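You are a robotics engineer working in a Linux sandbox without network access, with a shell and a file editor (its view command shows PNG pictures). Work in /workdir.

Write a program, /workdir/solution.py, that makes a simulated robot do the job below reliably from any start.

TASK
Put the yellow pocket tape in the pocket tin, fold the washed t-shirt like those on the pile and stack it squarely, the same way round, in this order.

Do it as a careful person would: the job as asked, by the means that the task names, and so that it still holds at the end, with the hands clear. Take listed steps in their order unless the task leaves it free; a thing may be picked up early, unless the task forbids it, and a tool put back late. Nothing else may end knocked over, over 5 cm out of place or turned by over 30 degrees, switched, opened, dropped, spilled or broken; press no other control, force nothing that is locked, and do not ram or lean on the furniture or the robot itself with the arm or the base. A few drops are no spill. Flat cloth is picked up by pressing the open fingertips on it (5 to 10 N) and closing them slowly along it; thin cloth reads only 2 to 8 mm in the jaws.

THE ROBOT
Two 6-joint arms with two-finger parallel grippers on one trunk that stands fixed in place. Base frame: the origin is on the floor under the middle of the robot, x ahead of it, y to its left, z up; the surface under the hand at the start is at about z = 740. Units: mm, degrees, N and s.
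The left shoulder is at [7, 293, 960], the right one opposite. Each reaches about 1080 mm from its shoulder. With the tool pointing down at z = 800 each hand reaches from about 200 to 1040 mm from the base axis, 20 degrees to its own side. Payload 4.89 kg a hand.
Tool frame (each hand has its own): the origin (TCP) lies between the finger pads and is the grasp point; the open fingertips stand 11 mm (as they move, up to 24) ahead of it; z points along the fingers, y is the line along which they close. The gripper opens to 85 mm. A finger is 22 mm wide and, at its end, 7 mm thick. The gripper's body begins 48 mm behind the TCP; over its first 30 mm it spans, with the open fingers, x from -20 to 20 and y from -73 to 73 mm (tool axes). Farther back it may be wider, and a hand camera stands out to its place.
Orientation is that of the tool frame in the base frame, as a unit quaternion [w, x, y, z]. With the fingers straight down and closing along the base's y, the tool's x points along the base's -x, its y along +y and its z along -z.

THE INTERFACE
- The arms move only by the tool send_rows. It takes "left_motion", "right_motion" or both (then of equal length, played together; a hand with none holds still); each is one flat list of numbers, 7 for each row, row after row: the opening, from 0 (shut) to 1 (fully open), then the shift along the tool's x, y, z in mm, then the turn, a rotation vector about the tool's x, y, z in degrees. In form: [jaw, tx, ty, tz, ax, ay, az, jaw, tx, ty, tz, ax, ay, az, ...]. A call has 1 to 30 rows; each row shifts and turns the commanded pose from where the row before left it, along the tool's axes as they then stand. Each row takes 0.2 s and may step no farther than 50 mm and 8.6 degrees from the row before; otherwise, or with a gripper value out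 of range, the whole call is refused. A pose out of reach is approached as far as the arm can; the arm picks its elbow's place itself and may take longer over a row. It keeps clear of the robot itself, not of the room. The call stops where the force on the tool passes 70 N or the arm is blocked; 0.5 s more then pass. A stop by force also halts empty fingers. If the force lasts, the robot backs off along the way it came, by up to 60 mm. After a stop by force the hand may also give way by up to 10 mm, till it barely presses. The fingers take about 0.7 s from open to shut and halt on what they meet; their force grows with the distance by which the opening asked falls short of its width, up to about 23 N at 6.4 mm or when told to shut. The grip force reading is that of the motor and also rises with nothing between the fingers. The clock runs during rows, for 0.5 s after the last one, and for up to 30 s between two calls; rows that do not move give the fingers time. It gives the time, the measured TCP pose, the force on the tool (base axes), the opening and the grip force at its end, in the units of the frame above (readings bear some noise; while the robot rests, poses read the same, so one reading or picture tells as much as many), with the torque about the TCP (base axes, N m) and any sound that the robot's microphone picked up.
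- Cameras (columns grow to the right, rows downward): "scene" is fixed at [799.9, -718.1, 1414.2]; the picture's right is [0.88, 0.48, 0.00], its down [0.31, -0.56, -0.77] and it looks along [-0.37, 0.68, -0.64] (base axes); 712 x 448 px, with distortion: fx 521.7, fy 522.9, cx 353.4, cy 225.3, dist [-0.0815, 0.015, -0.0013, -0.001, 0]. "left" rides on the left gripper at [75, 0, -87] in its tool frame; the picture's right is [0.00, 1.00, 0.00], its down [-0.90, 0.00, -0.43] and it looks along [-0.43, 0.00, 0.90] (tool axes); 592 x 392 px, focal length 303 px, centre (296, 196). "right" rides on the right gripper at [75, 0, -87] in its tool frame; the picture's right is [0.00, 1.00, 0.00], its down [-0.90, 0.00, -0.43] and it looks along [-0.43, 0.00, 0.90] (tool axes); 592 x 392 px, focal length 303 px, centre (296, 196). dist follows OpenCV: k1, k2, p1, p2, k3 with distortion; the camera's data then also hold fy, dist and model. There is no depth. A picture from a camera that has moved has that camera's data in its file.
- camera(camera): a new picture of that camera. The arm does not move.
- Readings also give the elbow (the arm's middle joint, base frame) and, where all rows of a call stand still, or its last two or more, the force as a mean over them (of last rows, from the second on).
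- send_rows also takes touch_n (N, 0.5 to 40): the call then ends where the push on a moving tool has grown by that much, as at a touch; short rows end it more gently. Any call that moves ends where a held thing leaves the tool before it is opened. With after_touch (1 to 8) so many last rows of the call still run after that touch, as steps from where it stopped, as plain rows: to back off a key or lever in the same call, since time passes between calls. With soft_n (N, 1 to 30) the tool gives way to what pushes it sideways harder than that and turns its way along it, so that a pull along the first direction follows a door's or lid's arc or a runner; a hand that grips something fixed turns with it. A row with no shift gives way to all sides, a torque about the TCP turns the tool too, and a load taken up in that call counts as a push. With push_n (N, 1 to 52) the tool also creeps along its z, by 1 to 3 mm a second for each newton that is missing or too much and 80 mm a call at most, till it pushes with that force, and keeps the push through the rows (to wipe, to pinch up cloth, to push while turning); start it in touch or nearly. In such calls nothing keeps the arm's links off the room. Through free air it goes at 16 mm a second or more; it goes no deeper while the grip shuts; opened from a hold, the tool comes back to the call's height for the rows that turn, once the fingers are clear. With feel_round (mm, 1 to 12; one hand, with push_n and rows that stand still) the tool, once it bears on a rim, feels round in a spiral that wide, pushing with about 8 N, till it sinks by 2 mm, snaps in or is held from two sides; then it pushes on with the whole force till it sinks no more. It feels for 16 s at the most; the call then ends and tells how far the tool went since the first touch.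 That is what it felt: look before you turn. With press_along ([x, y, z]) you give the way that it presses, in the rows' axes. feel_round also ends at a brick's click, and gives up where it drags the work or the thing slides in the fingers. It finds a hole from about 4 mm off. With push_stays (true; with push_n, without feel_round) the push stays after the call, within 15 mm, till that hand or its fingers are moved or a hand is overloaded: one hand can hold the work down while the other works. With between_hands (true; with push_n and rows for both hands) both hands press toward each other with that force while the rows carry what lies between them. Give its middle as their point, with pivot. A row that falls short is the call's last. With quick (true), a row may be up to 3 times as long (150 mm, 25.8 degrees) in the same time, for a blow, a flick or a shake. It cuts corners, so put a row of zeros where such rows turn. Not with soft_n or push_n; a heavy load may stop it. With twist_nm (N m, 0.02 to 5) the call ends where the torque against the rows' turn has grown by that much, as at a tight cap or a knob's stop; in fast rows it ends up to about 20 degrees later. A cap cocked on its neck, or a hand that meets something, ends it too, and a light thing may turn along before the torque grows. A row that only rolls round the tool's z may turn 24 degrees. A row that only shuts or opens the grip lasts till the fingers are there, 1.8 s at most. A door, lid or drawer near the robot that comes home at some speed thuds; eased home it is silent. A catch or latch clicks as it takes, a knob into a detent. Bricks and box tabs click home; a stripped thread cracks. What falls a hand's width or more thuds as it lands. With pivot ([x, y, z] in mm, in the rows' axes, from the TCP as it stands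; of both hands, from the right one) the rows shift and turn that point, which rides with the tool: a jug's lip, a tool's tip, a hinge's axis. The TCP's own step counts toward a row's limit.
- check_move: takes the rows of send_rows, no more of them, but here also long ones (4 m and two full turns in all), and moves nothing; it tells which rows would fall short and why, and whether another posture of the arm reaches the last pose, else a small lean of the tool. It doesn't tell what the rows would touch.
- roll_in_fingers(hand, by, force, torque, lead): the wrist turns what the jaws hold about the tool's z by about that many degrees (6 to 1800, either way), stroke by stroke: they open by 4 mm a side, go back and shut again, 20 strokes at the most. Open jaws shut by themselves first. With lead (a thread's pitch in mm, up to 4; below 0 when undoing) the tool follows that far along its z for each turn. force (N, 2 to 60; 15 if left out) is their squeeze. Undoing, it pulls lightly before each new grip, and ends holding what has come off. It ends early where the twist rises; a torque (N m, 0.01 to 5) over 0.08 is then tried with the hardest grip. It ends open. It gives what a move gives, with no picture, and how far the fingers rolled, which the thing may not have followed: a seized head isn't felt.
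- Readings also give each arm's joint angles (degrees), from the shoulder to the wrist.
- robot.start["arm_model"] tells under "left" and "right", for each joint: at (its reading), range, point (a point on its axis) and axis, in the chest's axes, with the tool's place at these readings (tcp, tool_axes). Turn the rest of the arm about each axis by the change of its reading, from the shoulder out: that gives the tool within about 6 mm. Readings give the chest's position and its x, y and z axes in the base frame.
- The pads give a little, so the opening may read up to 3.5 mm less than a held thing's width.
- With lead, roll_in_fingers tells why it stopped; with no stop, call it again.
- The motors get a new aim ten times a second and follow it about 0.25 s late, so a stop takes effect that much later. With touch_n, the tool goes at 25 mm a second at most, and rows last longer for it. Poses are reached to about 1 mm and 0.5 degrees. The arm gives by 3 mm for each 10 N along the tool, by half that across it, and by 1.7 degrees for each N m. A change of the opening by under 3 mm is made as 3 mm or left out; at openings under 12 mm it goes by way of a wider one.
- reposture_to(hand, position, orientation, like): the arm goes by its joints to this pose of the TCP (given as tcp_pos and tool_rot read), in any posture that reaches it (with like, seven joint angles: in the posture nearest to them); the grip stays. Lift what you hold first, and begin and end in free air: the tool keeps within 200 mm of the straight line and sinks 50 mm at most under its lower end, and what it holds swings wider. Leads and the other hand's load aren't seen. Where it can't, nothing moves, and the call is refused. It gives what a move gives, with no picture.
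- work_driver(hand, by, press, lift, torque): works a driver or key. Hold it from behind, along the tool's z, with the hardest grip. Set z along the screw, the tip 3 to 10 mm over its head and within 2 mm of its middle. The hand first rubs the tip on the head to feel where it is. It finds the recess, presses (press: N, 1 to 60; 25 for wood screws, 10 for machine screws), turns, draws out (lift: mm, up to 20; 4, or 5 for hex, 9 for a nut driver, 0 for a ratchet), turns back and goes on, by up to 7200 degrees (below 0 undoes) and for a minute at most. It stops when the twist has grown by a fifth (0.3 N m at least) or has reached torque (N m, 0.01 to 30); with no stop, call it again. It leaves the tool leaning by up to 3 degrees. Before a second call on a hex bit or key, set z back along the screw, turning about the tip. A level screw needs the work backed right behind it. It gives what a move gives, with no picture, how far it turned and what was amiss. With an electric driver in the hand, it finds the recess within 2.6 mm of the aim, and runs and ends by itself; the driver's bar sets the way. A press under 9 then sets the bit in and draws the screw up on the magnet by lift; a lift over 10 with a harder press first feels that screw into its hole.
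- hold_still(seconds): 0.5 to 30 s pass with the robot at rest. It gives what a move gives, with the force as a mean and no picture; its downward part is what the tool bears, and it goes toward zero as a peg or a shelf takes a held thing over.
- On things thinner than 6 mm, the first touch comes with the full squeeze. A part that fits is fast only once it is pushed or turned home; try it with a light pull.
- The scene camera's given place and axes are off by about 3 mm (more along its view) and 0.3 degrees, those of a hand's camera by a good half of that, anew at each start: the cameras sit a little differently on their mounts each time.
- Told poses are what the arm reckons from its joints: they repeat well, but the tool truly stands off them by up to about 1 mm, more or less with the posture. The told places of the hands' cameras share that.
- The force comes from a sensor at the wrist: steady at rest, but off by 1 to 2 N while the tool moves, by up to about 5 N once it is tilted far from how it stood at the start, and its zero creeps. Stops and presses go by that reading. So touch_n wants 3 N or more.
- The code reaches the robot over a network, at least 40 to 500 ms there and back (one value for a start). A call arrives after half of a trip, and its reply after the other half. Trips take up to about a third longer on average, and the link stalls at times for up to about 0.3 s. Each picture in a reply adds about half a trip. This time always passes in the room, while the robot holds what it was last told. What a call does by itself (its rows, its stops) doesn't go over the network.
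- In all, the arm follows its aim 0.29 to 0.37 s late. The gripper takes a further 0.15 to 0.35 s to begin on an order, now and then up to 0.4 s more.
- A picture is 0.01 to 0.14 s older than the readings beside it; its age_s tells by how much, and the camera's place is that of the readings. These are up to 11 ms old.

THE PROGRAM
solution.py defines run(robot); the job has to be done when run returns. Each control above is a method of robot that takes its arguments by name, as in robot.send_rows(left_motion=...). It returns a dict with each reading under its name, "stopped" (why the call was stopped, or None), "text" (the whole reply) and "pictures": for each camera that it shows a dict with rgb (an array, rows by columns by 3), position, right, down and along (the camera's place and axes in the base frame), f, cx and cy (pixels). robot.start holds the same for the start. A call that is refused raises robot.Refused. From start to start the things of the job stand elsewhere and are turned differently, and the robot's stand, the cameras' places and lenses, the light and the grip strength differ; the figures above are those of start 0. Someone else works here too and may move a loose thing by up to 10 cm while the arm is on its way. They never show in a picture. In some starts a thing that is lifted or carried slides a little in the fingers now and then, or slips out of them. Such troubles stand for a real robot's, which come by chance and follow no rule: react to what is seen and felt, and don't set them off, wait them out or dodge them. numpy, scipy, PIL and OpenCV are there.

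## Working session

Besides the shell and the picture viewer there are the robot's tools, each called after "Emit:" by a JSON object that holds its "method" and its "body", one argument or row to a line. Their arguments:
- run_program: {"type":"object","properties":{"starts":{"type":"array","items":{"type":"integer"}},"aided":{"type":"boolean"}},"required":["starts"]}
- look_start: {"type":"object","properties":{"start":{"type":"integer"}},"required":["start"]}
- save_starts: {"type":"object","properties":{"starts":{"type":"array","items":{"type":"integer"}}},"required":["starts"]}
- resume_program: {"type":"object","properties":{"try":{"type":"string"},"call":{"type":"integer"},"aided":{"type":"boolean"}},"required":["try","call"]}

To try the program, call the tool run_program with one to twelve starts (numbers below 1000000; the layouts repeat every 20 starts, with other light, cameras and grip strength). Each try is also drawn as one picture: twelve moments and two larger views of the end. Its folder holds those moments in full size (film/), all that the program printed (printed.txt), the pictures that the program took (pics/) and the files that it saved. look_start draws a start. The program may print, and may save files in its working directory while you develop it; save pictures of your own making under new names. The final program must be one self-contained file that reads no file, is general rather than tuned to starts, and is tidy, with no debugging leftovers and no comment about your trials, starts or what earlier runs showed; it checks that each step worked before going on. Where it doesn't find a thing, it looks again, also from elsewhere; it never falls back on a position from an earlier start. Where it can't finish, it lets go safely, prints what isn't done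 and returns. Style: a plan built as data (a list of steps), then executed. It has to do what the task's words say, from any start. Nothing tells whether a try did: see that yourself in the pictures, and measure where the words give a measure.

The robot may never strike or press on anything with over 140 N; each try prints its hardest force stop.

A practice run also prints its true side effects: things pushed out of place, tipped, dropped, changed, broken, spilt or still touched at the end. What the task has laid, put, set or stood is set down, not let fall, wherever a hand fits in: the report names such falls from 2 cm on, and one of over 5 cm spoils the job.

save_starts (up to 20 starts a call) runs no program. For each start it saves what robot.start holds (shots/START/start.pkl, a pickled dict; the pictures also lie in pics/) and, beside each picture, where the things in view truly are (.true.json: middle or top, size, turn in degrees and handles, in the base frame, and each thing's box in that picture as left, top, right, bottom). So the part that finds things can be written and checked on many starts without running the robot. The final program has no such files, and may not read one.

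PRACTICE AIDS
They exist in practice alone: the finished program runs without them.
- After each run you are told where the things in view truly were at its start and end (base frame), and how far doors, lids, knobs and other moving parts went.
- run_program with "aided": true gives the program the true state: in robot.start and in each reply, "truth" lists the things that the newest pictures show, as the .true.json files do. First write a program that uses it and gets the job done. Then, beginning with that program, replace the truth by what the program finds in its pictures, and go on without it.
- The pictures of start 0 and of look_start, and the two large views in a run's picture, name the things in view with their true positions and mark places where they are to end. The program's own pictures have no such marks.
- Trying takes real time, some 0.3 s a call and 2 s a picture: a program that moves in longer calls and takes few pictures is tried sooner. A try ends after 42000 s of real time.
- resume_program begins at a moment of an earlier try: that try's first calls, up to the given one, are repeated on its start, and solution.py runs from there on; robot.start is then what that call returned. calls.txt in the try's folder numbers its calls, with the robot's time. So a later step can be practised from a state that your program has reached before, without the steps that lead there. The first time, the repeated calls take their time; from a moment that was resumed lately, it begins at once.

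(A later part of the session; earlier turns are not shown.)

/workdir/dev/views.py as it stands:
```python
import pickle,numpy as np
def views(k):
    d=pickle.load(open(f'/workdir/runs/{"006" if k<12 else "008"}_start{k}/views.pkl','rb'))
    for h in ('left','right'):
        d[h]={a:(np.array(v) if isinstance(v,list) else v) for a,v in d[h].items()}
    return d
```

```bash
cd /workdir/dev; cat src/b_vision*; cat log.py; cat x7.py; cat test_plan.py; cat mock.py; cat layouts.py
```

```text
# ---------------------------------------------------------------- seeing

Thing = namedtuple('Thing', 'name colour outline height headings slack')
Edges = namedtuple('Edges', 'near far left')
AHEAD = range(-45, 46, 3)
TAPE = Thing('tape', 'yellow', rectangle(-26, 26, -26, 26), 22, range(-40, 50, 10), 5)
TIN = Thing('tin', 'metal', rectangle(-65, 65, -50, 50), 28, range(-90, 90, 6), 5)
SHIRT = Thing('shirt', 'cloth', mirrored([(0, 249), (412, 249), (395, 296), (530, 381), (645, 215),
                                          (670, 143), (700, 78), (681, 0)]), 2, AHEAD, 6)
BODY_HALF = 249                     # from the shirt's middle to its side seam
CREASE = 338                        # from its hem to the cross fold
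FOLDED = Thing('half-folded shirt', 'cloth', mirrored([(CREASE - 2, 249), (408, 249), (408, 290), (585, 302),
                                                       (636, 225), (666, 143), (697, 78), (680, 0)]), 6, AHEAD, 14)
LAYER = 20                          # thickness of a folded shirt
PILE = Thing('pile', 'cloth', mirrored([(-180, 137), (144, 141), (160, 84), (177, 71), (163, 0)]),
             3 * LAYER - 8, AHEAD, 12)
STACK = Thing('stack', 'cloth', mirrored([(-182, 143), (147, 143), (165, 88), (182, 74), (167, 0)]),
              3 * LAYER + 8, AHEAD, 22)
PILE_TOP = TABLE + 3 * LAYER
PILE_HALF = np.array([186.0, 143.0])

CELL = 5.0                          # the map of the work top
MAP_ORIGIN = np.array([100.0, -1350.0])
MAP = MAP_ORIGIN + CELL * np.stack(np.mgrid[:240, :440], -1)


def middle(thing, pose):
    return placed(pose, [(thing.outline.min(0) + thing.outline.max(0)) / 2])[0]


def filled(mask):
    out = np.zeros(mask.shape, np.uint8)
    for contour in cv2.findContours(np.uint8(mask), cv2.RETR_EXTERNAL, cv2.CHAIN_APPROX_SIMPLE)[0]:
        cv2.fillConvexPoly(out, cv2.convexHull(contour), 1)
    return out > 0


def opened(mask, size):
    return cv2.morphologyEx(np.uint8(mask), cv2.MORPH_OPEN, np.ones((size, size), np.uint8)) > 0


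class View:
    """A hand camera's picture as maps per colour: 1 it is, -1 it is not, 0 hidden."""

    def __init__(self, picture):
        self.eye = np.array(picture['position'], float)
        self.axes = np.array([picture[k] for k in ('right', 'down', 'along')], float)
        self.focal = picture['f']
        self.centre = np.array([picture['cx'], picture['cy']]) - 0.5
        rgb = cv2.GaussianBlur(np.float32(picture['rgb']) / 255, (0, 0), 0.7)
        hue, saturation, value = cv2.split(cv2.cvtColor(rgb, cv2.COLOR_RGB2HSV))
        cloth = (hue < 33) & (saturation > 0.5) & (value > 0.27)
        top = (hue > 180) & (hue < 240) & (saturation > 0.12) & (value > 0.17)
        yellow = opened((hue > 35) & (hue < 70) & (saturation > 0.4) & (value > 0.3), 2)
        labels = cv2.connectedComponents(np.uint8(opened(~cloth & ~top, 5)))[1]
        border = np.r_[labels[0], labels[-1], labels[:, 0], labels[:, -1]]
        hidden = np.isin(labels, border[border > 0])
        yellow, metal = filled(yellow), filled((labels > 0) & ~hidden)
        self.maps = {'cloth': np.float32(cloth) - top,
                     'top': np.float32(top),
                     'yellow': np.float32(yellow) - (~yellow & ~hidden),
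                     'metal': np.float32(metal) - (~metal & ~hidden)}

    def sample(self, colour, points, z):
        z = np.broadcast_to(z, points.shape[:-1])[..., None]
        ray = (np.concatenate([points, z], -1) - self.eye) @ self.axes.T
        pixels = np.float32(self.centre + self.focal * ray[..., :2] / np.maximum(ray[..., 2:], 1))
        return cv2.remap(self.maps[colour], pixels[..., 0], pixels[..., 1], cv2.INTER_LINEAR)


def mosaic(views, colour, z):
    layers = np.array([view.sample(colour, MAP, z) for view in views])
    return np.float32(layers.sum(0) / np.maximum(np.abs(layers).sum(0), 1))


def rim_points(outline):
    """Points spaced along an outline, clear of its corners and of sleeves, and their outward normals."""
    spacing = min(22, np.ptp(outline[:, 1]) / 14)
    points, normals = [], []
    for start, end in zip(outline, np.roll(outline, -1, 0)):
        length = np.linalg.norm(end - start)
        way = (end - start) / length
        for along in np.linspace(8, length - 8, max(2, int(length / spacing))):
            if abs(start[1] + along * way[1]) <= BODY_HALF:
                points.append(start + along * way)
                normals.append((-way[1], way[0]))
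    return np.array(points), np.array(normals)


def edge_offsets(views, thing, pose, reach):
    """How far outside each rim point the pictures show the edge: nan hidden, inf missing."""
    points, normals = rim_points(thing.outline)
    points, normals = placed(pose, points), placed((0, 0, pose[2]), normals)
    steps = np.arange(-reach - 8, reach + 8.5)
    lines = points[:, None] + steps[:, None] * normals[:, None]
    total, weight, missing = np.zeros((3, len(points)))
    for view in views:
        facing = ((view.eye[:2] - points) * normals).sum(1) > 0
        z = TABLE + np.where(facing, min(8, thing.height / 4), thing.height)
        values = view.sample(thing.colour, lines, z[:, None])
        inner = values.cumsum(1)
        near_best = inner > inner.max(1, keepdims=True) - 0.5
        edge = (near_best * (steps + 0.5)).sum(1) / near_best.sum(1)
        depth = edge[:, None] - steps
        inside, outside = ((values * band).sum(1) / np.maximum(band.sum(1), 1)
                           for band in (np.abs(depth - 6) < 3, np.abs(depth + 6) < 3))
        clear = (inside > 0.5) & (outside < -0.5)
        trust = clear * np.where(facing & (thing.height > 15), 0.1, 1)
        total, weight = total + trust * edge, weight + trust
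        missing += np.abs(values.mean(1)) > 0.85
    return np.where(weight > 0, total / np.maximum(weight, 1e-9), np.where(missing, np.inf, np.nan))


def refine(views, thing, pose):
    """Fit the outline to the edges near it; None if they don't bear it out."""
    points, normals = rim_points(thing.outline)
    size = np.abs(points).max()
    turn = (points[:, 0] * normals[:, 1] - points[:, 1] * normals[:, 0]) / size
    effect = np.c_[normals, turn]
    for reach in (14, 10, 6, 6):
        offsets = edge_offsets(views, thing, pose, thing.slack + reach)
        seen = np.isfinite(offsets)
        if seen.mean() < 0.35 or np.linalg.svd(effect[seen], compute_uv=False)[-1] < 0.5:
            return None
        change = least_squares(lambda c: effect[seen] @ c - offsets[seen], np.zeros(3),
                               loss='soft_l1', f_scale=thing.slack / 2).x
        pose = shifted(pose, *change[:2]) + [0, 0, np.degrees(change[2] / size)]
    return pose if (np.abs(offsets[~np.isnan(offsets)]) < thing.slack).mean() > 0.75 else None


def has_moved(views, thing, pose):
    """Whether many of the edges that these views should show are far from their place."""
    offsets = edge_offsets(views, thing, pose, 40)
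    return (np.abs(offsets) > 25).sum() > max(3, (np.abs(offsets) <= 25).sum() / 2)


def locate(views, thing, near=None):
    """Search the map for the thing's outline, near a pose if one is given; None if it doesn't show."""
    plan = mosaic(views, thing.colour, TABLE + thing.height * 0.7)
    half = int(np.linalg.norm(thing.outline, axis=1).max() / CELL) + 6
    band = np.ones((7, 7), np.uint8)
    best = (-np.inf, None)
    for heading in np.add(thing.headings, 0 if near is None else near[2]):
        shape = np.zeros((2 * half + 1,) * 2, np.uint8)
        corners = half + placed((0, 0, heading), thing.outline)[:, ::-1] / CELL
        cv2.fillPoly(shape, [np.int32(np.round(corners))], 1)
        stamp = 2 * np.float32(shape) - cv2.erode(shape, band) - cv2.dilate(shape, band)
        score = cv2.filter2D(plan, -1, stamp, borderType=cv2.BORDER_CONSTANT) / np.abs(stamp).sum()
        if near is not None:
            score -= np.linalg.norm(MAP + middle(thing, (0, 0, heading)) - middle(thing, near), axis=-1) > 200
        if score.max() > best[0]:
            best = score.max(), np.r_[MAP[np.unravel_index(score.argmax(), score.shape)], heading]
    return refine(views, thing, best[1])


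def table_edges(views):
    """How far the work top shows toward the robot, away from it and to the left."""
    shown = opened(mosaic(views, 'top', TABLE) > 0.5, 5) | (mosaic(views, 'cloth', TABLE) > 0.9)
    labels = cv2.connectedComponents(np.uint8(opened(shown, 5)))[1]
    table = labels == np.bincount(labels[labels > 0], minlength=1).argmax()
    x, y = MAP[table.sum(1) * CELL > 250, 0, 0], MAP[0, table.sum(0) * CELL > 250, 1]
    return Edges(x.min(), x.max(), y.max()) if len(x) and len(y) else None



# ======================= DEV LOGGING
import os, sys, time, pickle
_LOG = open('log.txt', 'a'); _print = print
def print(*a, **k):
    _print(*a, file=_LOG, flush=True)
    if a and str(a[0]).startswith(('Could', 'Done', 'Not ')): _print(*a)
np.set_printoptions(linewidth=220, suppress=True, precision=1)
START = int(os.getcwd().split('start')[-1]); T0 = time.time(); TRUTH = {}; LAST = []
def _who():
    names = []; f = sys._getframe(2)
    while f and f.f_code.co_name != 'carry_out':
        names.append(f.f_code.co_name); f = f.f_back
    return '<'.join(n for n in names if n not in ('follow', '_follow', '_send', '<listcomp>'))[:45]
_send0 = Hands.send
def _send(self, motions, **o):
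    st = _send0(self, motions, **o); r = self.readings
    print('%5.1f (%4d) %-40s' % (r['time'], time.time() - T0, _who()), *['| %s F%s w%.1f' % (np.round(self.poses[h]).astype(int), np.round(r[NAMES[h] + '_force']).astype(int), self.width(h)) for h in motions], (st or '')[:150], flush=True)
    for line in r['text'].split('\n'):
        if 'reach' in line or 'short' in line or 'sound' in line or 'thud' in line: print('   !!', line[:250])
    return st
Hands.send = _send
def snap(robot, cam):
    rep = robot.camera(camera=cam); TRUTH['now'] = rep.get('truth', []); LAST.append(dict(rep['pictures'][cam]))
    return rep['pictures'][cam]
Hands.picture = lambda self, hand: View(snap(self.robot, NAMES[hand]))
def truth(name):
    return [t for t in TRUTH.get('now', []) if name in t['name'] and 'centre' in t]
def cloth(tag='', frame=None):
    t = truth('washed')
    if t:
        t = t[0]; P = np.array(t['own_corners'] + [t['neck']])
        if frame is not None: P[:, :2] = [relative(frame, p) for p in P]
        print('   cloth', tag, 'top', t['top_z'], P.round().astype(int).tolist(), 'open', t['lies_open'])
_locate0 = locate
def locate(views, thing, near=None):
    p = _locate0(views, thing, near)
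    key = {'tape': 'pocket tape', 'tin': 'pocket tin', 'pile': 'folded', 'stack': 'folded'}.get(thing.name)
    print('   found', thing.name, p, 'shift', None if p is None or near is None else np.r_[relative(near, p), p[2] - near[2]], [(t['centre'], t['yaw'] + 90 * (key == 'folded')) for t in truth(key)][:1] if key else '')
    if not key and p is not None: cloth('seen', p)
    return p
_moved0 = has_moved
def has_moved(views, thing, pose):
    o = np.abs(edge_offsets(views, thing, pose, 40)); print('   MOVED?', (o > 25).sum(), (o <= 25).sum(), np.nanmedian(o).round(1))
    return _moved0(views, thing, pose)
_follow0 = Hands.follow
def _follow(self, keys, **o):
    r = _follow0(self, keys, **o)
    if sys._getframe(1).f_code.co_name == 'fold': snap(self.robot, 'scene'); cloth()
    return r
Hands.follow = _follow
_plan_layout0 = plan_layout
def plan_layout(*a):
    r = _plan_layout0(*a); print('   PLAN half', middle(FOLDED, r[1]), r[1][2], 'spot', r[2], 'args', a); return r
def _can(self, path):
    t = self.robot.check_move(**arguments(self.rows(path, BOTH)))['text']
    print('   CHECK', margins(path, self.far_edge).min(0), t[:300].replace('\n', ' '))
    return 'fall short' not in t
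Hands.can_follow = _can
def sideviews(job):
    """keeps the last look from above and adds an oblique look at the stack from the right"""
    h = job.hands; c = job.pile; out = dict(pose=c, top=LAST[-1], label=LABEL); cloth('final', c)
    if job.look_of_pile is not STACK: return
    n = unit(c[2] - 90); best = None
    for lean in (20, 30, 10):
        yaw = bearing(RIGHT, c[:2] + 330 * n) + wrap(c[2] - 90 - bearing(RIGHT, c[:2] + 330 * n))
        pose = np.r_[c[:2] + 330 * n, 1000, yaw + (180 if yaw < 0 else -180), -n * lean]
        pose[:3] -= tool_frame(pose)[1].apply(CAMERA)
        if best is None and margins(np.array([[PARKED[LEFT], pose]]), h.far_edge).min() > 10: best = pose
    if best is not None:
        try: h.travel({RIGHT: best}); h.picture(RIGHT); out['side'] = LAST[-1]
        except Trouble as e: print('   view failed', e)
    pickle.dump(out, open('stack.pkl', 'wb'))
LABEL = ''
PLAN.insert(-2, Step('views', sideviews, 1, True))
LABEL = 'ABC'[START // 20 % 3]
if LABEL == 'B': SIDE_FOLDS = SIDE_FOLDS._replace(moves=[(1, 40, 0), (2, 35, 1.5), (4, 25, 0), (6, 25, 0)])
import sys,pickle,time
exec(''.join(open(f'/workdir/dev/src/{f}.py').read() for f in ('a_head','b_vision','c_arm','d_plan')))
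from layouts import layout
np.set_printoptions(linewidth=200,suppress=True)
def rand(k):
    g=np.random.default_rng(k); hem=g.choice([238,288,338,388],p=[.3,.3,.3,.1]); cy=g.choice([-140,-190,-240,-290,-340],p=[.15,.3,.3,.15,.1]); u=g.uniform
    return dict(hem=float(hem),cy=float(cy),tin=(hem+u(170,350),cy+u(325,500),u(-36,36)),pile=(hem+u(175,320),cy-u(475,590),u(-20,20)))
_pf=plan_fold; N=[0]
def plan_fold(*a): N[0]+=1; return _pf(*a)
for k in map(int,sys.argv[1:]):
    L=layout(k) if k<20 else rand(k); t0=time.time(); N[0]=0
    shirt=np.array([L['hem'],L['cy'],0.]); pile=np.array(L['pile'],float); far=L['hem']+757; tin=np.array(L['tin'],float)
    try: cross,place,spot=plan_layout(shirt,tin,pile,Edges(L['hem']-35,far,L['cy']+735))
    except Trouble as e: print(k,{a:np.round(b).tolist() for a,b in L.items()},'none',N[0]//2,flush=True); continue
    n=N[0]//2; t=time.time()-t0; sides=plan_fold(SIDE_FOLDS,place,spot,spot,far)[0]; r=relative(pile,spot); A=placed(place,FOLDED_AREA)
    print(k,'half',np.round(middle(FOLDED,place)),place[2],'left %.0f skew %.0f'%(r[1],np.degrees(np.arctan2(-r[0],r[1]))),'spot',np.round(spot),'min',[round(margins(P,far,q).min()) for P,q in ((cross[0],pile),(sides,spot))],'clear %.0f %.0f'%(separation(A,placed(tin,TIN.outline)),separation(A,swept_by(pile,spot))),'n',n,'t %.0f'%t,flush=True)
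import sys,pickle,time,json
exec(''.join(open(f).read() for f in sorted(__import__('glob').glob('/workdir/dev/src/[a-z]_*.py'))))
from layouts import layout
from views import views as saved
np.set_printoptions(linewidth=200,suppress=True,precision=0)
class Robot:
    class Refused(Exception): pass
    def __init__(s,k):
        s.start=pickle.load(open(f'/workdir/shots/{k}/start.pkl','rb')); s.r=dict(s.start); s.t=0; s.worst=[]; s.yaw=[0,0]; s.calls=0
    def send_rows(s,**kw):
        s.calls+=1; r=dict(s.r); r['stopped']=None; P=[]; n=max(len(v)//7 for k,v in kw.items() if 'motion' in k)
        assert 1<=n<=30
        for h in BOTH:
            p=np.array(r[NAMES[h]+'_tcp_pos']); R=Rotation.from_quat(np.roll(r[NAMES[h]+'_tool_rot'],-1)); Q=[]
            rows=np.reshape(kw.get(NAMES[h]+'_motion',[-1,0,0,0,0,0,0]*n),(-1,7)); assert len(rows)==n
            for row in rows:
                assert np.linalg.norm(row[1:4])<=50 and np.linalg.norm(row[4:])<=8.6,row
                p=p+R.apply(row[1:4]); R=R*Rotation.from_rotvec(row[4:],degrees=True); Q.append(hand_pose(p,R,s.yaw[h])); s.yaw[h]=Q[-1][3]
            r[NAMES[h]+'_tcp_pos']=p; r[NAMES[h]+'_tool_rot']=np.roll(R.as_quat(),1); P.append(Q)
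            if row[0]>=0: assert row[0]<=1; r[NAMES[h]+'_grip_width']=max(7,85*row[0]) if not (row[0]==.5) else 52
        m=margins(np.array(P).swapaxes(0,1),FAR).min(0); s.t+=n*.2+.8
        if m.min()<10: print('   call',s.calls,*[sys._getframe(i).f_code.co_name for i in (3,4,5)],m)
        s.r=r; return r
    def check_move(s,**kw): return {'text':'ok'}
    def hold_still(s,seconds): s.t+=seconds; return s.r
    def camera(s,camera): return {'pictures':{camera:None}}
View=lambda p:None; has_moved=lambda *a:False
_pl=plan_layout
def plan_layout(*a):
    r=_pl(*a); print('   half',middle(FOLDED,r[1]),r[1][2],'spot',r[2]); return r
_pf=plan_fold
def plan_fold(*a):
    r=_pf(*a)
    if sys._getframe(1).f_code.co_name=='fold_onto_pile': print('   sides',margins(r[0],a[-1],a[-2]).min(0))
    return r
for k in map(int,sys.argv[1:]):
    L=layout(k); FAR=L['hem']+752; t=[t for t in saved(k)['truth'] if 'tape' in t['name']][0]
    T={'tape':np.array([*t['centre'][:2],t['yaw']]),'tin':np.array(L['tin']),'shirt':np.array([L['hem'],L['cy'],0.]),'pile':np.array(L['pile'],float)}
    def locate(views,thing,near=None):
        if near is None: return T[thing.name]
        return near
    table_edges=lambda v:Edges(L['hem']-38,FAR,L['cy']+735)
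    print('layout',k); r=Robot(k); t0=time.time(); run(r); print('  time %.0f calls %d cpu %.0f'%(r.t,r.calls,time.time()-t0),flush=True)
import json,numpy as np
PILE={0:(518,-887,-93),1:(458,-738,-106),2:(561,-800,-89),3:(448,-759,-101),4:(541,-856,-89),5:(480,-746,-106),6:(587,-823,-94),7:(422,-690,-85),8:(584,-806,-90),9:(558,-677,-98),10:(541,-810,-101),11:(651,-755,-79),12:(481,-806,-87),13:(511,-608,-93),14:(516,-787,-86),15:(494,-649,-84),16:(533,-698,-96),17:(649,-924,-103),18:(610,-775,-89),19:(606,-827,-69)}
def layout(i):
    T={}
    for c in ['scene','left','right']:
        for t in json.load(open(f'/workdir/shots/{i}/pics/000_{c}.true.json'))['things']:
            if 'centre' in t: T[t['name'].split()[0]]=t
    cx,cy=T['washed']['centre'][:2]; hem=cx-367
    p=PILE.get(i,(hem+280,cy-510,-90))
    return dict(hem=hem,cy=cy,tin=(*T['pocket']['centre'][:2],T['pocket']['yaw']),pile=(p[0],p[1],p[2]+90))
```

```bash
cd /workdir; ls runs | tail -30; for d in runs/020_start1980 runs/020_start1999; do echo == $d; ls $d; cat $d/log.txt | cut -c1-260 | head -80; done
```

```text
018_start1
018_start14
018_start16
018_start2
018_start4
018_start6
019_start1002
019_start1022
019_start1042
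019_start1062
019_start1082
019_start1102
019_start1122
019_start1142
019_start1162
019_start1182
019_start1202
019_start1222
020_start1980
020_start1984
020_start1986
020_start1991
020_start1997
020_start1999
020_start2001
020_start2007
020_start2008
020_start2010
020_start2012
020_start2018
== runs/020_start1980
calls.txt
film
film.png
log.txt
pics
printed.txt
solution.py
  2.8 (   9) travel<look<survey                       | [ 450  170 1136    0  -12    0] F[-1 -1  0] w85.2 | [ 470 -720 1136    0  -12    0] F[0 0 0] w85.2 
  6.2 (  21) travel<look<survey                       | [ 732   31 1148    0   -1   -7] F[ 0 -1  0] w85.2 | [ 780 -515 1137    0   -8   -1] F[0 0 0] w85.2 
   found tape [394.5   0.6  -2. ] shift None []
   found tin [589.3  74.6  32. ] shift None []
   found shirt [ 238.1 -339.2    0.4] shift None 
   found pile [ 519.9 -884.6   -3.4] shift None []
 11.1 (  40) travel<look<find<tape_in_tin<put_tape    | [616  32 995 -58  -6  10] F[0 0 0] w85.2 | [ 780 -515 1137    0   -8   -1] F[0 0 0] w85.2 
   found tin [587.3  75.1  31.9] shift [-1.4  1.4 -0.1] []
 14.2 (  53) travel<look<find<tape_in_tin<put_tape    | [393 -50 896 -92   1  12] F[1 0 1] w85.2 | [ 780 -515 1137    0   -8   -1] F[0 0 0] w85.2 
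   found tape [394.5  -2.6  -2.5] shift [ 0.1 -3.2 -0.5] []
 18.5 (  70) travel<carry_tape<put_tape               | [394  -3 782  -3   0   0] F[0 0 0] w81.2 | [ 780 -515 1137    0   -8   -1] F[0 0 0] w85.2 
 20.8 (  76) move<carry_tape<put_tape                 | [396  -3 743  -3   0   0] F[ 0 -1  1] w81.2 
 22.2 (  81) grip<carry_tape<put_tape                 | [396  -3 743  -3   0   0] F[0 0 1] w52.1 
 24.9 (  92) move<carry_tape<put_tape                 | [588  76 788 -58   0   0] F[-1  0 -1] w52.1 
 28.2 ( 106) move<carry_tape<put_tape                 | [587  74 747 -58   0   0] F[ 0 -1  1] w52.1 stopped in row 13 (left hand): the force on the tool changed by as much as was asked; the commanded pose now lies on the row's line, as far along as t
 29.7 ( 113) grip<put_tape                            | [587  74 747 -58   0   0] F[0 0 1] w66.3 
 31.2 ( 117) withdraw<put_tape                        | [587  74 807 -58   0   0] F[0 0 0] w66.3 | [ 780 -515 1137    0   -8   -1] F[0 0 0] w85.2 
 33.3 ( 123) travel<look<find<tape_in_tin<put_tape    | [613  32 997 -58  -6  10] F[0 0 0] w66.3 | [ 780 -515 1137    0   -8   -1] F[ 0  0 -1] w85.2 
   found tin [587.8  74.7  31.6] shift [ 0.2 -0.6 -0.2] []
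 35.7 ( 133) travel<look<find<tape_in_tin<put_tape    | [614  32 895 -58  -6  10] F[0 0 1] w66.3 | [ 780 -515 1137    0   -8   -1] F[0 0 0] w85.2 
   found tape [587.8  77.1  31.6] shift [ 1.5  1.5 -0.3] []
 38.3 ( 141) travel<look<find<fold_across             | [614  32 895 -58  -6  10] F[0 0 1] w66.3 | [ 639 -337 1175    1  -12    0] F[0 0 0] w85.2 
   found shirt [ 240.5 -336.9    0.2] shift [ 2.4  2.3 -0.2] 
   PLAN half [ 782.8 -255.2] 16.0 spot [ 386.2 -435.9   -3.4] args (array([ 240.5, -336.9,    0.2]), array([587.8,  74.7,  31.6]), array([ 519.9, -884.6,   -3.4]), Edges(near=np.float64(220.0), far=np.float64(995.0), left=np.float64(400.0)))
 64.1 ( 260) travel<approach<fold<fold_across         | [ 578 -120  890  -90    0   -1] F[0 0 0] w42.5 | [ 578 -549  889   90    0    0] F[0 0 0] w42.5 
   CHECK [245.8  25.  346.9 133.9 250.2 321.7  29.8 131.   24.9 207.4 343.4] every row is in reach
   MOVED? 0 41 3.5
 65.9 ( 268) pinch<fold<fold_across                   | [ 577 -121  776  -90    0   -1] F[0 0 1] w42.5 | [ 579 -551  776   90    0   -1] F[0 0 0] w42.5 
 67.3 ( 283) pinch<fold<fold_across                   | [ 579 -120  745  -90    0   -1] F[0 0 1] w42.5 | [ 579 -551  745   90    0   -1] F[0 0 0] w42.5 
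 71.4 ( 490) grip<pinch<fold<fold_across              | [ 580 -121  742  -90    0   -1] F[1 0 8] w4.0 | [ 580 -551  743   90    0   -1] F[-1  0  7] w3.7 
 75.4 ( 739) fold<fold_across                         | [ 579 -121 1136  -90    9   -7] F[ 1 -1 -1] w4.0 | [ 579 -552 1137   90   13   -3] F[ 0  1 -1] w3.7 
 79.8 (1013) fold<fold_across                         | [ 904    4 1114  -74   28   -9] F[2 0 0] w4.0 | [1022 -407 1113  108   34    3] F[1 1 0] w3.7 
 87.4 (1439) fold<fold_across                         | [567 -94 753 -74  10   1] F[1 0 2] w4.0 | [ 685 -506  753  106   10    2] F[1 0 1] w3.7 
 89.0 (1518) grip<release<fold<fold_across            | [567 -94 753 -74  10   2] F[1 0 1] w34.1 | [ 685 -506  753  106   10    2] F[1 0 0] w33.5 
 90.5 (1550) withdraw<release<fold<fold_across        | [561 -95 812 -74  10   2] F[1 0 1] w34.1 | [ 678 -508  813  106   10    2] F[ 1  0 -1] w33.5 
 94.6 (1559) travel<look<find<see_folded              | [561 -95 812 -74  10   2] F[2 1 1] w34.1 | [ 773 -256 1165   16   -4   -1] F[0 1 0] w33.5 
   found half-folded shirt [ 286.1 -393.8   15.5] shift [ 0.8  3.7 -0.5] 
100.1 (1575) travel<look<find<see_pile<fetch_pile     | [561 -95 812 -74  10   2] F[1 0 1] w34.1 | [ 514 -934 1154  -94    1   12] F[ 1  0 -1] w33.5 
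   found pile [ 518.9 -889.8   -2.7] shift [-0.7 -5.2  0.7] []
104.5 (1587) travel<slide_pile<fetch_pile             | [ 451  330 1000    0    0    0] F[0 0 0] w34.1 | [  553 -1070   855   -93     0     0] F[0 0 1] w85.2 
105.9 (1590) move<slide_pile<fetch_pile               | [  552 -1069   808   -93     0     0] F[-1  0  0] w85.2 
109.7 (1599) move<slide_pile<fetch_pile               | [  552 -1070   735   -93     0     0] F[0 0 0] w85.2 
111.1 (1604) move<slide_pile<fetch_pile               | [  553 -1046   734   -93     0     0] F[ 0 -2  0] w85.2 
116.8 (1646) move<slide_pile<fetch_pile               | [ 420 -590  733  -93    0    0] F[ 0 -2  0] w85.2 
117.8 (1651) move<slide_pile<fetch_pile               | [ 419 -616  734  -93    0    0] F[0 0 0] w85.2 
121.2 (1660) travel<look<find<see_pile<slide_pile<fetch_pi | [ 451  330 1000    0    0    0] F[0 0 0] w34.1 | [ 381 -487 1156  -92    1   12] F[ 0 -1 -1] w85.2 
   found pile [ 399.6 -432.1   -1.8] shift [13.4  4.4  0.9] []
125.9 (1672) travel<look<find<see_folded<fold_onto_pile | [ 451  330 1000    0    0    0] F[0 0 0] w34.1 | [ 771 -257 1163   16   -4   -2] F[-1  1  0] w85.2 
   found half-folded shirt [ 287.1 -394.4   15.6] shift [ 0.8 -0.9  0.1] 
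136.9 (1709) travel<approach<fold<fold_onto_pile      | [ 605 -169  890   15   -9   -2] F[-1  0  0] w60.1 | [855 -99 890  16  -7  -2] F[-1  0  0] w59.2 
   CHECK [-30.7   4.7 310.8 384.2 251.2  93.9  24.3 422.1 137.6 170.8 306. ] left hand would fall short: row 12 (row 12: the arm would meet the other arm; short by 23.0 mm and 3.0 degrees; no clear posture reaches the last pose from here) right hand would fall
138.5 (1716) travel<approach<fold<fold_onto_pile      | [ 607 -168  891   16   -1    0] F[0 0 0] w60.1 | [857 -98 890  16   0   0] F[0 0 0] w59.2 
   CHECK [-35.    1.2 311.2 401.3 250.2  93.5  24.5 422.5 152.2 170.8 296.1] left hand would fall short: row 12 (row 12: the arm would meet the other arm; short by 54.0 mm and 7.0 degrees; no clear posture reaches the last pose from here) right hand would fall
144.6 (1733) travel<approach<fold<fold_onto_pile      | [ 607 -168  890  195   -1    0] F[0 0 0] w60.1 | [857 -98 890  16   0   0] F[0 0 0] w59.2 
   CHECK [-30.9   8.4 134.4 376.3 250.1  92.8  24.1 426.2 153.5 171.5 288.5] left hand would fall short: row 12 (row 12: the arm would meet the other arm; short by 22.0 mm and 2.0 degrees; no clear posture reaches the last pose from here) right hand would fall
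146.2 (1740) travel<approach<fold<fold_onto_pile      | [ 606 -169  890 -165   -9   -3] F[0 0 1] w60.1 | [854 -99 891  16  -7  -2] F[0 0 0] w59.2 
   CHECK [-44.6   4.8 110.7 361.1 250.1  93.2  17.5 421.9 137.6 144.9 314.5] left hand would fall short: row 5, 12 (row 5: the arm would meet the other arm; short by 14.0 mm and 2.0 degrees; no clear posture reaches the last pose from here) right hand would fa
Could not fold the sides under, onto the pile: the hands cannot both follow the fold.
151.8 (1758) travel<look<find<see_folded<fold_onto_pile | [451 318 997  -4   0   0] F[0 0 0] w60.1 | [ 773 -256 1164   16   -4   -1] F[0 0 0] w59.2 
156.8 (1771) travel<look<find<see_folded<fold_onto_pile | [ 607 -169  890 -165   -9   -3] F[0 0 0] w60.1 | [ 772 -257 1165   15   -3   -1] F[ 0  0 -1] w59.2 
   found half-folded shirt None shift None 
159.7 (1781) travel<look<find<see_folded<fold_onto_pile | [ 607 -169  890 -165   -9   -3] F[0 0 0] w60.1 | [ 756 -286 1186  -14   -2    5] F[ 0  0 -1] w59.2 
   found half-folded shirt [ 286.7 -398.6   16. ] shift [-1.5 -4.   0.4] 
172.3 (1817) travel<approach<fold<fold_onto_pile      | [452 319 997  -3   0   0] F[0 0 0] w60.1 | [ 758 -281 1179  -14   -2    5] F[0 0 0] w59.2 
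177.3 (1830) travel<approach<fold<fold_onto_pile      | [ 605 -169  888 -164   -9   -2] F[-1  0  0] w60.1 | [ 852 -101  889   16   -8   -2] F[-1  0  0] w59.2 
   CHECK [-33.4   3.7 128.3 363.7 250.9  92.7  22.4 419.9 139.4 164.2 299.9] left hand would fall short: row 12, 13 (row 12: the arm would meet the other arm; short by 34.0 mm and 5.0 degrees; no clear posture reaches the last pose from here) right hand would 
183.6 (1845) travel<approach<fold<fold_onto_pile      | [ 604 -170  890   16  -11   -3] F[-1 -1  0] w60.1 | [ 851 -101  890   16   -8   -2] F[-1  0  0] w59.2 
   CHECK [-37.8   9.2 311.  383.6 251.2  93.9  22.4 416.5 138.9 154.4 304.7] left hand would fall short: row 12 (row 12: the arm would meet the other arm; short by 23.0 mm and 3.0 degrees; no clear posture reaches the last pose from here) right hand would fall
190.0 (1862) travel<approach<fold<fold_onto_pile      | [ 604 -170  891  196   -1    0] F[0 0 0] w60.1 | [ 855 -100  890   16    0    0] F[0 0 0] w59.2 
   CHECK [-30.8   8.4 136.2 378.5 250.1  92.8  23.9 426.2 155.8 171.6 288.5] left hand would fall short: row 12, 13 (row 12: the arm would meet the other arm; short by 29.0 mm and 2.0 degrees; no clear posture reaches the last pose from here) right hand would 
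196.3 (1878) travel<approach<fold<fold_onto_pile      | [ 604 -170  890 -344   -1   -1] F[0 0 0] w60.1 | [ 854 -100  890   16   -1    0] F[0 0 0] w59.2 
   CHECK [-35.2   1.1 311.2 403.3 250.1  93.5  24.5 423.  154.7 172.3 295.9] left hand would fall short: row 12 (row 12: the arm would meet the other arm; short by 56.0 mm and 8.0 degrees; no clear posture reaches the last pose from here) right hand would fall
Could not fold the sides under, onto the pile: the hands cannot both follow the fold.
199.2 (1888) travel<look<find<see_folded<fold_onto_pile | [ 604 -171  890   16   -1   -1] F[0 0 1] w60.1 | [ 770 -257 1165   16   -3   -1] F[0 0 0] w59.2 
   found half-folded shirt None shift None 
202.1 (1897) travel<look<find<see_folded<fold_onto_pile | [ 604 -170  890   16   -1   -1] F[0 0 0] w60.1 | [ 770 -283 1183  -14   -4    5] F[0 0 0] w59.2 
   found half-folded shirt [ 286.4 -399.6   16.1] shift [-0.6 -0.9  0.1] 
215.2 (1935) travel<approach<fold<fold_onto_pile      | [ 603 -171  890 -164   -6   -1] F[ 0 -1  0] w60.1 | [ 852 -100  889   16   -8   -2] F[0 0 0] w59.2 
   CHECK [-39.7   8.3 132.7 371.1 250.8  92.7  23.  421.7 140.2 170.6 299.5] left hand would fall short: row 12, 13 (row 12: the arm would meet the other arm; short by 28.0 mm and 4.0 degrees; no clear posture reaches the last pose from here) right hand would 
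220.4 (1953) travel<approach<fold<fold_onto_pile      | [466 273 988 -19   0   0] F[0 0 0] w60.1 | [ 495 -614  987    2   -1    0] F[0 0 0] w59.2 
== runs/020_start1999
calls.txt
film
film.png
log.txt
pics
printed.txt
solution.py
  3.3 (   9) travel<look<survey                       | [ 450  170 1136    0  -12    0] F[1 0 1] w85.1 | [ 470 -721 1136    0  -12    0] F[0 0 0] w85.1 
  7.2 (  24) travel<look<survey                       | [ 731   30 1148    0   -1   -7] F[0 1 0] w85.1 | [ 780 -516 1139    0   -8   -1] F[0 0 0] w85.1 
   found tape [385.5 222.1   7.2] shift None []
   found tin [524.3  87.2  28. ] shift None []
   found shirt [ 285.7 -238.5   -0.1] shift None 
   found pile [ 604.6 -827.4   20.9] shift None []
 12.6 (  43) travel<look<find<tape_in_tin<put_tape    | [548  42 995 -62  -5  10] F[0 0 1] w85.1 | [ 780 -516 1140    0   -8   -1] F[ 0  0 -1] w85.1 
   found tin [522.7  89.6  27.4] shift [-0.3  2.8 -0.6] []
 16.0 (  54) travel<look<find<tape_in_tin<put_tape    | [391 172 897 -83  -2  12] F[0 0 0] w85.1 | [ 780 -516 1139    0   -8   -1] F[ 0  0 -1] w85.1 
   found tape [384.2 221.    8.2] shift [-1.4 -0.9  1. ] []
 20.9 (  69) travel<carry_tape<put_tape               | [384 222 783   8   0   0] F[0 0 0] w81.2 | [ 780 -517 1140    0   -8   -1] F[0 0 0] w85.1 
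 23.3 (  76) move<carry_tape<put_tape                 | [384 221 744   8   0   0] F[1 0 0] w81.2 
 24.9 (  80) grip<carry_tape<put_tape                 | [384 221 744   8   0   0] F[1 0 0] w51.9 
 28.2 (  92) move<carry_tape<put_tape                 | [523  90 787 -62   0   0] F[ 0  0 -1] w51.9 
 31.4 ( 104) move<carry_tape<put_tape                 | [523  89 748 -63   0   0] F[0 0 0] w51.9 stopped in row 12 (left hand): the force on the tool changed by as much as was asked; the commanded pose now lies on the row's line, as far along as t
 32.8 ( 108) grip<put_tape                            | [523  90 748 -63   0   0] F[0 0 0] w66.4 
 34.4 ( 112) withdraw<put_tape                        | [523  90 808 -63   0   0] F[ 0  0 -1] w66.4 | [ 780 -516 1140    0   -8   -1] F[0 0 0] w85.1 
 36.7 ( 117) travel<look<find<tape_in_tin<put_tape    | [545  45 997 -63  -5  10] F[0 0 0] w66.4 | [ 780 -517 1140    0   -8   -1] F[0 0 0] w85.1 
   found tin [522.7  89.7  27.5] shift [0.1 0.1 0. ] []
 39.6 ( 127) travel<look<find<tape_in_tin<put_tape    | [546  45 895 -62  -5  11] F[0 0 1] w66.4 | [ 780 -516 1140    0   -8   -1] F[0 0 0] w85.1 
   found tape [522.7  90.   28.3] shift [0.2 0.3 0.8] []
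 43.2 ( 138) travel<look<find<fold_across             | [546  45 895 -62  -5  11] F[0 0 1] w66.4 | [ 686 -239 1176    0  -12    0] F[ 0 -1 -1] w85.1 
   found shirt [ 284.4 -239.2    0.1] shift [-1.3 -0.7  0.2] 
   PLAN half [ 849.3 -145.6] 8.0 spot [ 419.3 -341.5   20.9] args (array([ 284.4, -239.2,    0.1]), array([522.7,  89.7,  27.5]), array([ 604.6, -827.4,   20.9]), Edges(near=np.float64(250.0), far=np.float64(1045.0), left=np.float64(495.0)))
 77.1 ( 297) travel<approach<fold<fold_across         | [623 -24 890 -90   0  -1] F[0 0 0] w42.5 | [ 622 -454  890  -90    0    0] F[ 0 -1  0] w43.1 
   CHECK [235.4  24.9 305.5  97.5 251.2 386.1  24.9 275.   43.3 220.6 386.9] every row is in reach
   MOVED? 0 36 0.5
 79.9 ( 307) pinch<fold<fold_across                   | [621 -23 775 -90   0  -1] F[0 0 0] w42.5 | [ 622 -454  775  -90    0    0] F[0 0 1] w43.1 
 81.3 ( 327) pinch<fold<fold_across                   | [622 -23 746 -90   0  -1] F[0 1 0] w42.5 | [ 624 -454  745  -90    0    0] F[0 0 0] w43.1 
 86.3 ( 616) grip<pinch<fold<fold_across              | [623 -24 742 -90   0  -1] F[-1 -1  8] w4.0 | [ 623 -454  742  -90    0    0] F[-1  1  8] w4.0 
 90.3 ( 900) fold<fold_across                         | [ 623  -23 1136  -90   14   -8] F[ 0  0 -2] w4.0 | [ 624 -454 1136  -90   16    0] F[1 0 0] w4.0 
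 94.9 (1115) fold<fold_across                         | [1007   95 1113  -82   40  -12] F[ 0  0 -2] w4.0 | [1066 -334 1113  -82   43    4] F[1 0 2] w4.0 
103.1 (1469) fold<fold_across                         | [657  45 753 -82  10   1] F[1 0 1] w4.0 | [ 718 -382  753  -82   10    1] F[1 0 2] w3.5 
105.1 (1530) grip<release<fold<fold_across            | [657  45 753 -82  10   1] F[0 0 0] w34.1 | [ 718 -382  753  -82   10    2] F[1 0 1] w33.7 
106.7 (1539) withdraw<release<fold<fold_across        | [651  45 813 -82  10   1] F[ 0  1 -1] w34.1 | [ 712 -382  811  -82   10    2] F[ 1 -1  0] w33.7 
110.9 (1548) travel<look<find<see_folded              | [650  45 813 -82  10   1] F[0 0 0] w34.1 | [ 779 -179 1175    8    4    3] F[0 0 0] w33.7 
   found half-folded shirt [ 341.8 -219.9    8.3] shift [ 3.6 -3.   0.3] 
117.5 (1567) travel<look<find<see_pile<fetch_pile     | [650  45 813 -82  10   1] F[0 0 0] w34.1 | [ 610 -866 1154  -69   -2   10] F[ 1 -1  0] w33.7 
   found pile [ 608.  -826.6   21.7] shift [ 3.5 -0.5  0.8] []
123.3 (1581) travel<slide_pile<fetch_pile             | [449 330 999   0   0   0] F[0 0 0] w34.1 | [ 672 -992  854  -68    0    0] F[1 0 0] w85.1 
124.9 (1585) move<slide_pile<fetch_pile               | [ 673 -992  809  -68    0    0] F[0 0 0] w85.1 
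128.7 (1593) move<slide_pile<fetch_pile               | [ 673 -992  734  -68    0    0] F[0 0 0] w85.1 
130.1 (1599) move<slide_pile<fetch_pile               | [ 663 -970  735  -68    0    0] F[ 2 -2  0] w85.1 
136.3 (1649) move<slide_pile<fetch_pile               | [ 477 -484  734  -68    0    0] F[ 2 -2  0] w85.1 
137.5 (1655) move<slide_pile<fetch_pile               | [ 483 -507  734  -68    0    0] F[0 0 0] w85.1 
140.9 (1665) travel<look<find<see_pile<slide_pile<fetch_pi | [449 330 999   0   0   0] F[0 1 0] w34.1 | [ 436 -389 1156  -68   -4   11] F[ 1 -1 -1] w85.1 
   found pile [ 414.5 -337.1   23.2] shift [-2.   5.7  1.5] []
145.5 (1678) travel<look<find<see_folded<fold_onto_pile | [449 330 999   0   0   0] F[0 0 0] w34.1 | [ 783 -180 1175    8    4    4] F[0 0 0] w85.1 
   found half-folded shirt [ 344.9 -222.9    8.8] shift [ 2.6 -3.4  0.5] 
161.4 (1728) travel<approach<fold<fold_onto_pile      | [ 688  -36  889 -171   15    2] F[ 0  1 -1] w60.1 | [946   3 891   9  18   3] F[ 1 -1  1] w59.2 
   CHECK [-10.4  25.   86.8 376.6 250.1  66.    7.6 422.1 154.5 179.5 263.8] left hand would fall short: row 12, 15 (row 12: the arm would meet the other arm; short by 4.0 mm and 0.0 degrees; no clear posture reaches the last pose from here) right hand would f
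168.0 (1747) travel<approach<fold<fold_onto_pile      | [466 304 993 -12   1   0] F[0 0 0] w60.1 | [ 486 -633  988    1    1    0] F[0 0 0] w59.2 
173.9 (1761) travel<approach<fold<fold_onto_pile      | [690 -36 890  10  19   3] F[ 0  1 -1] w60.1 | [941   2 892   9  18   3] F[1 0 1] w59.2 
   CHECK [-19.   13.  242.6 413.6 250.2  66.8  16.6 404.5 153.9 158.2 246.7] left hand would fall short: row 12, 13 (row 12: the arm would meet the other arm; short by 29.0 mm and 5.0 degrees; no clear posture reaches the last pose from here) right hand would 
179.7 (1779) travel<approach<fold<fold_onto_pile      | [476 292 988 -18   2   0] F[0 0 0] w60.1 | [ 503 -606  987    1    2    0] F[1 0 0] w59.2 
184.7 (1789) travel<approach<fold<fold_onto_pile      | [ 689  -36  890 -169   15    3] F[0 1 0] w60.1 | [944   3 894   9  18   3] F[ 1 -1  2] w59.2 
   CHECK [-29.4   5.   95.3 354.1 250.1  61.3  21.6 392.7 151.1 148.  242.2] left hand would fall short: row 12, 13, 20, 21 (row 12: the arm would meet the other arm; short by 12.0 mm and 3.0 degrees; no clear posture reaches the last pose from here) right han
190.5 (1804) travel<approach<fold<fold_onto_pile      | [464 308 990 -11   1   0] F[ 0 -1  0] w60.1 | [ 482 -638  989    1    2    0] F[0 0 0] w59.2 
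195.5 (1815) travel<approach<fold<fold_onto_pile      | [689 -35 890  10  19   3] F[-1  1 -1] w60.1 | [946   1 887   8  18   3] F[ 1 -1  1] w59.2 
   CHECK [-34.5   4.5 236.5 387.4 250.1  63.8  20.7 399.7 150.8 173.9 256.9] left hand would fall short: row 12, 13, 19, 20, 21, 22 (row 12: the arm would meet the other arm; short by 19.0 mm and 5.0 degrees; no clear posture reaches the last pose from here) r
Could not fold the sides under, onto the pile: the hands cannot both follow the fold.
199.7 (1827) travel<look<find<see_folded<fold_onto_pile | [689 -36 890  10  19   3] F[ 0  0 -1] w60.1 | [ 786 -177 1174    9    4    4] F[1 0 0] w59.2 
   found half-folded shirt None shift None 
203.3 (1838) travel<look<find<see_folded<fold_onto_pile | [689 -36 890  10  19   3] F[0 0 0] w60.1 | [ 781 -205 1191  -21    4   10] F[1 0 0] w59.2 
   found half-folded shirt [ 343.1 -219.7    8.2] shift [-1.2  3.5 -0.6] 
219.6 (1891) travel<approach<fold<fold_onto_pile      | [688 -36 889 189  15   2] F[0 0 0] w60.1 | [947   0 890   8  19   2] F[1 0 1] w59.2 
   CHECK [ 18.   25.   85.9 341.6 250.1  61.1  22.4 393.8 146.7 134.4 232.7] right hand would fall short: row 21, 22, 23, 24, 25 (row 21: the arm would meet the other arm; short by 43.0 mm and 3.0 degrees; another posture of the arm reaches the last pose)
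221.1 (1897) travel<approach<fold<fold_onto_pile      | [ 688  -36  890 -172   15    2] F[ 0  0 -1] w60.1 | [946   0 891   8  18   3] F[ 1 -1  1] w59.2 
   CHECK [ -8.5  31.1  84.9 376.3 250.1  66.   11.6 421.9 154.6 179.4 263.7] left hand would fall short: row 16 (row 16: the arm would meet the other arm; short by 8.0 mm and 2.0 degrees; no clear posture reaches the last pose from here) right hand would fall 
226.9 (1912) travel<approach<fold<fold_onto_pile      | [466 304 992 -12   1   0] F[ 0  0 -1] w60.1 | [ 485 -632  990    1    2    0] F[1 0 1] w59.2 
232.7 (1926) travel<approach<fold<fold_onto_pile      | [688 -37 890   8  16   2] F[0 0 0] w60.1 | [944   0 885   8  18   3] F[0 0 1] w59.2 
   CHECK [ -8.1  26.6 240.5 405.4 250.1  62.4  16.7 407.9 139.5 128.2 227.2] left hand would fall short: row 15 (row 15: the arm would meet the other arm; short by 8.0 mm and 2.0 degrees; no clear posture reaches the last pose from here) right hand would fall 
234.9 (1935) travel<approach<fold<fold_onto_pile      | [683 -33 890   8   3   0] F[1 0 0] w60.1 | [920 -12 891   8  12   1] F[0 0 1] w59.2 
   !! left hand out of reach, approached as far as the arm can: row 4 (row 4: the arm would meet the other arm; short by 1.0 mm and 4.0 degrees)
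236.2 (1940) travel<approach<fold<fold_onto_pile      | [678 -24 894   8   3   0] F[ 0  0 -1] w60.1 | [919 -13 891   8  12   1] F[0 0 1] w59.2 
   !! right hand out of reach, approached as far as the arm can: row 1 (row 1: the arm would meet the other arm; short by 20.0 mm and 0.0 degrees)
Could not fold the sides under, onto the pile: an arm fell short of its aim.
242.4 (1957) travel<look<find<see_folded<fold_onto_pile | [677 -24 894   7   3   0] F[0 1 0] w60.1 | [ 785 -180 1175    8    4    4] F[ 1 -1  0] w59.2 
   found half-folded shirt None shift None 
245.8 (1969) travel<look<find<see_folded<fold_onto_pile | [677 -24 894   7   3   0] F[0 1 0] w60.1 | [ 780 -207 1190  -22    4   10] F[1 0 1] w59.2 
```

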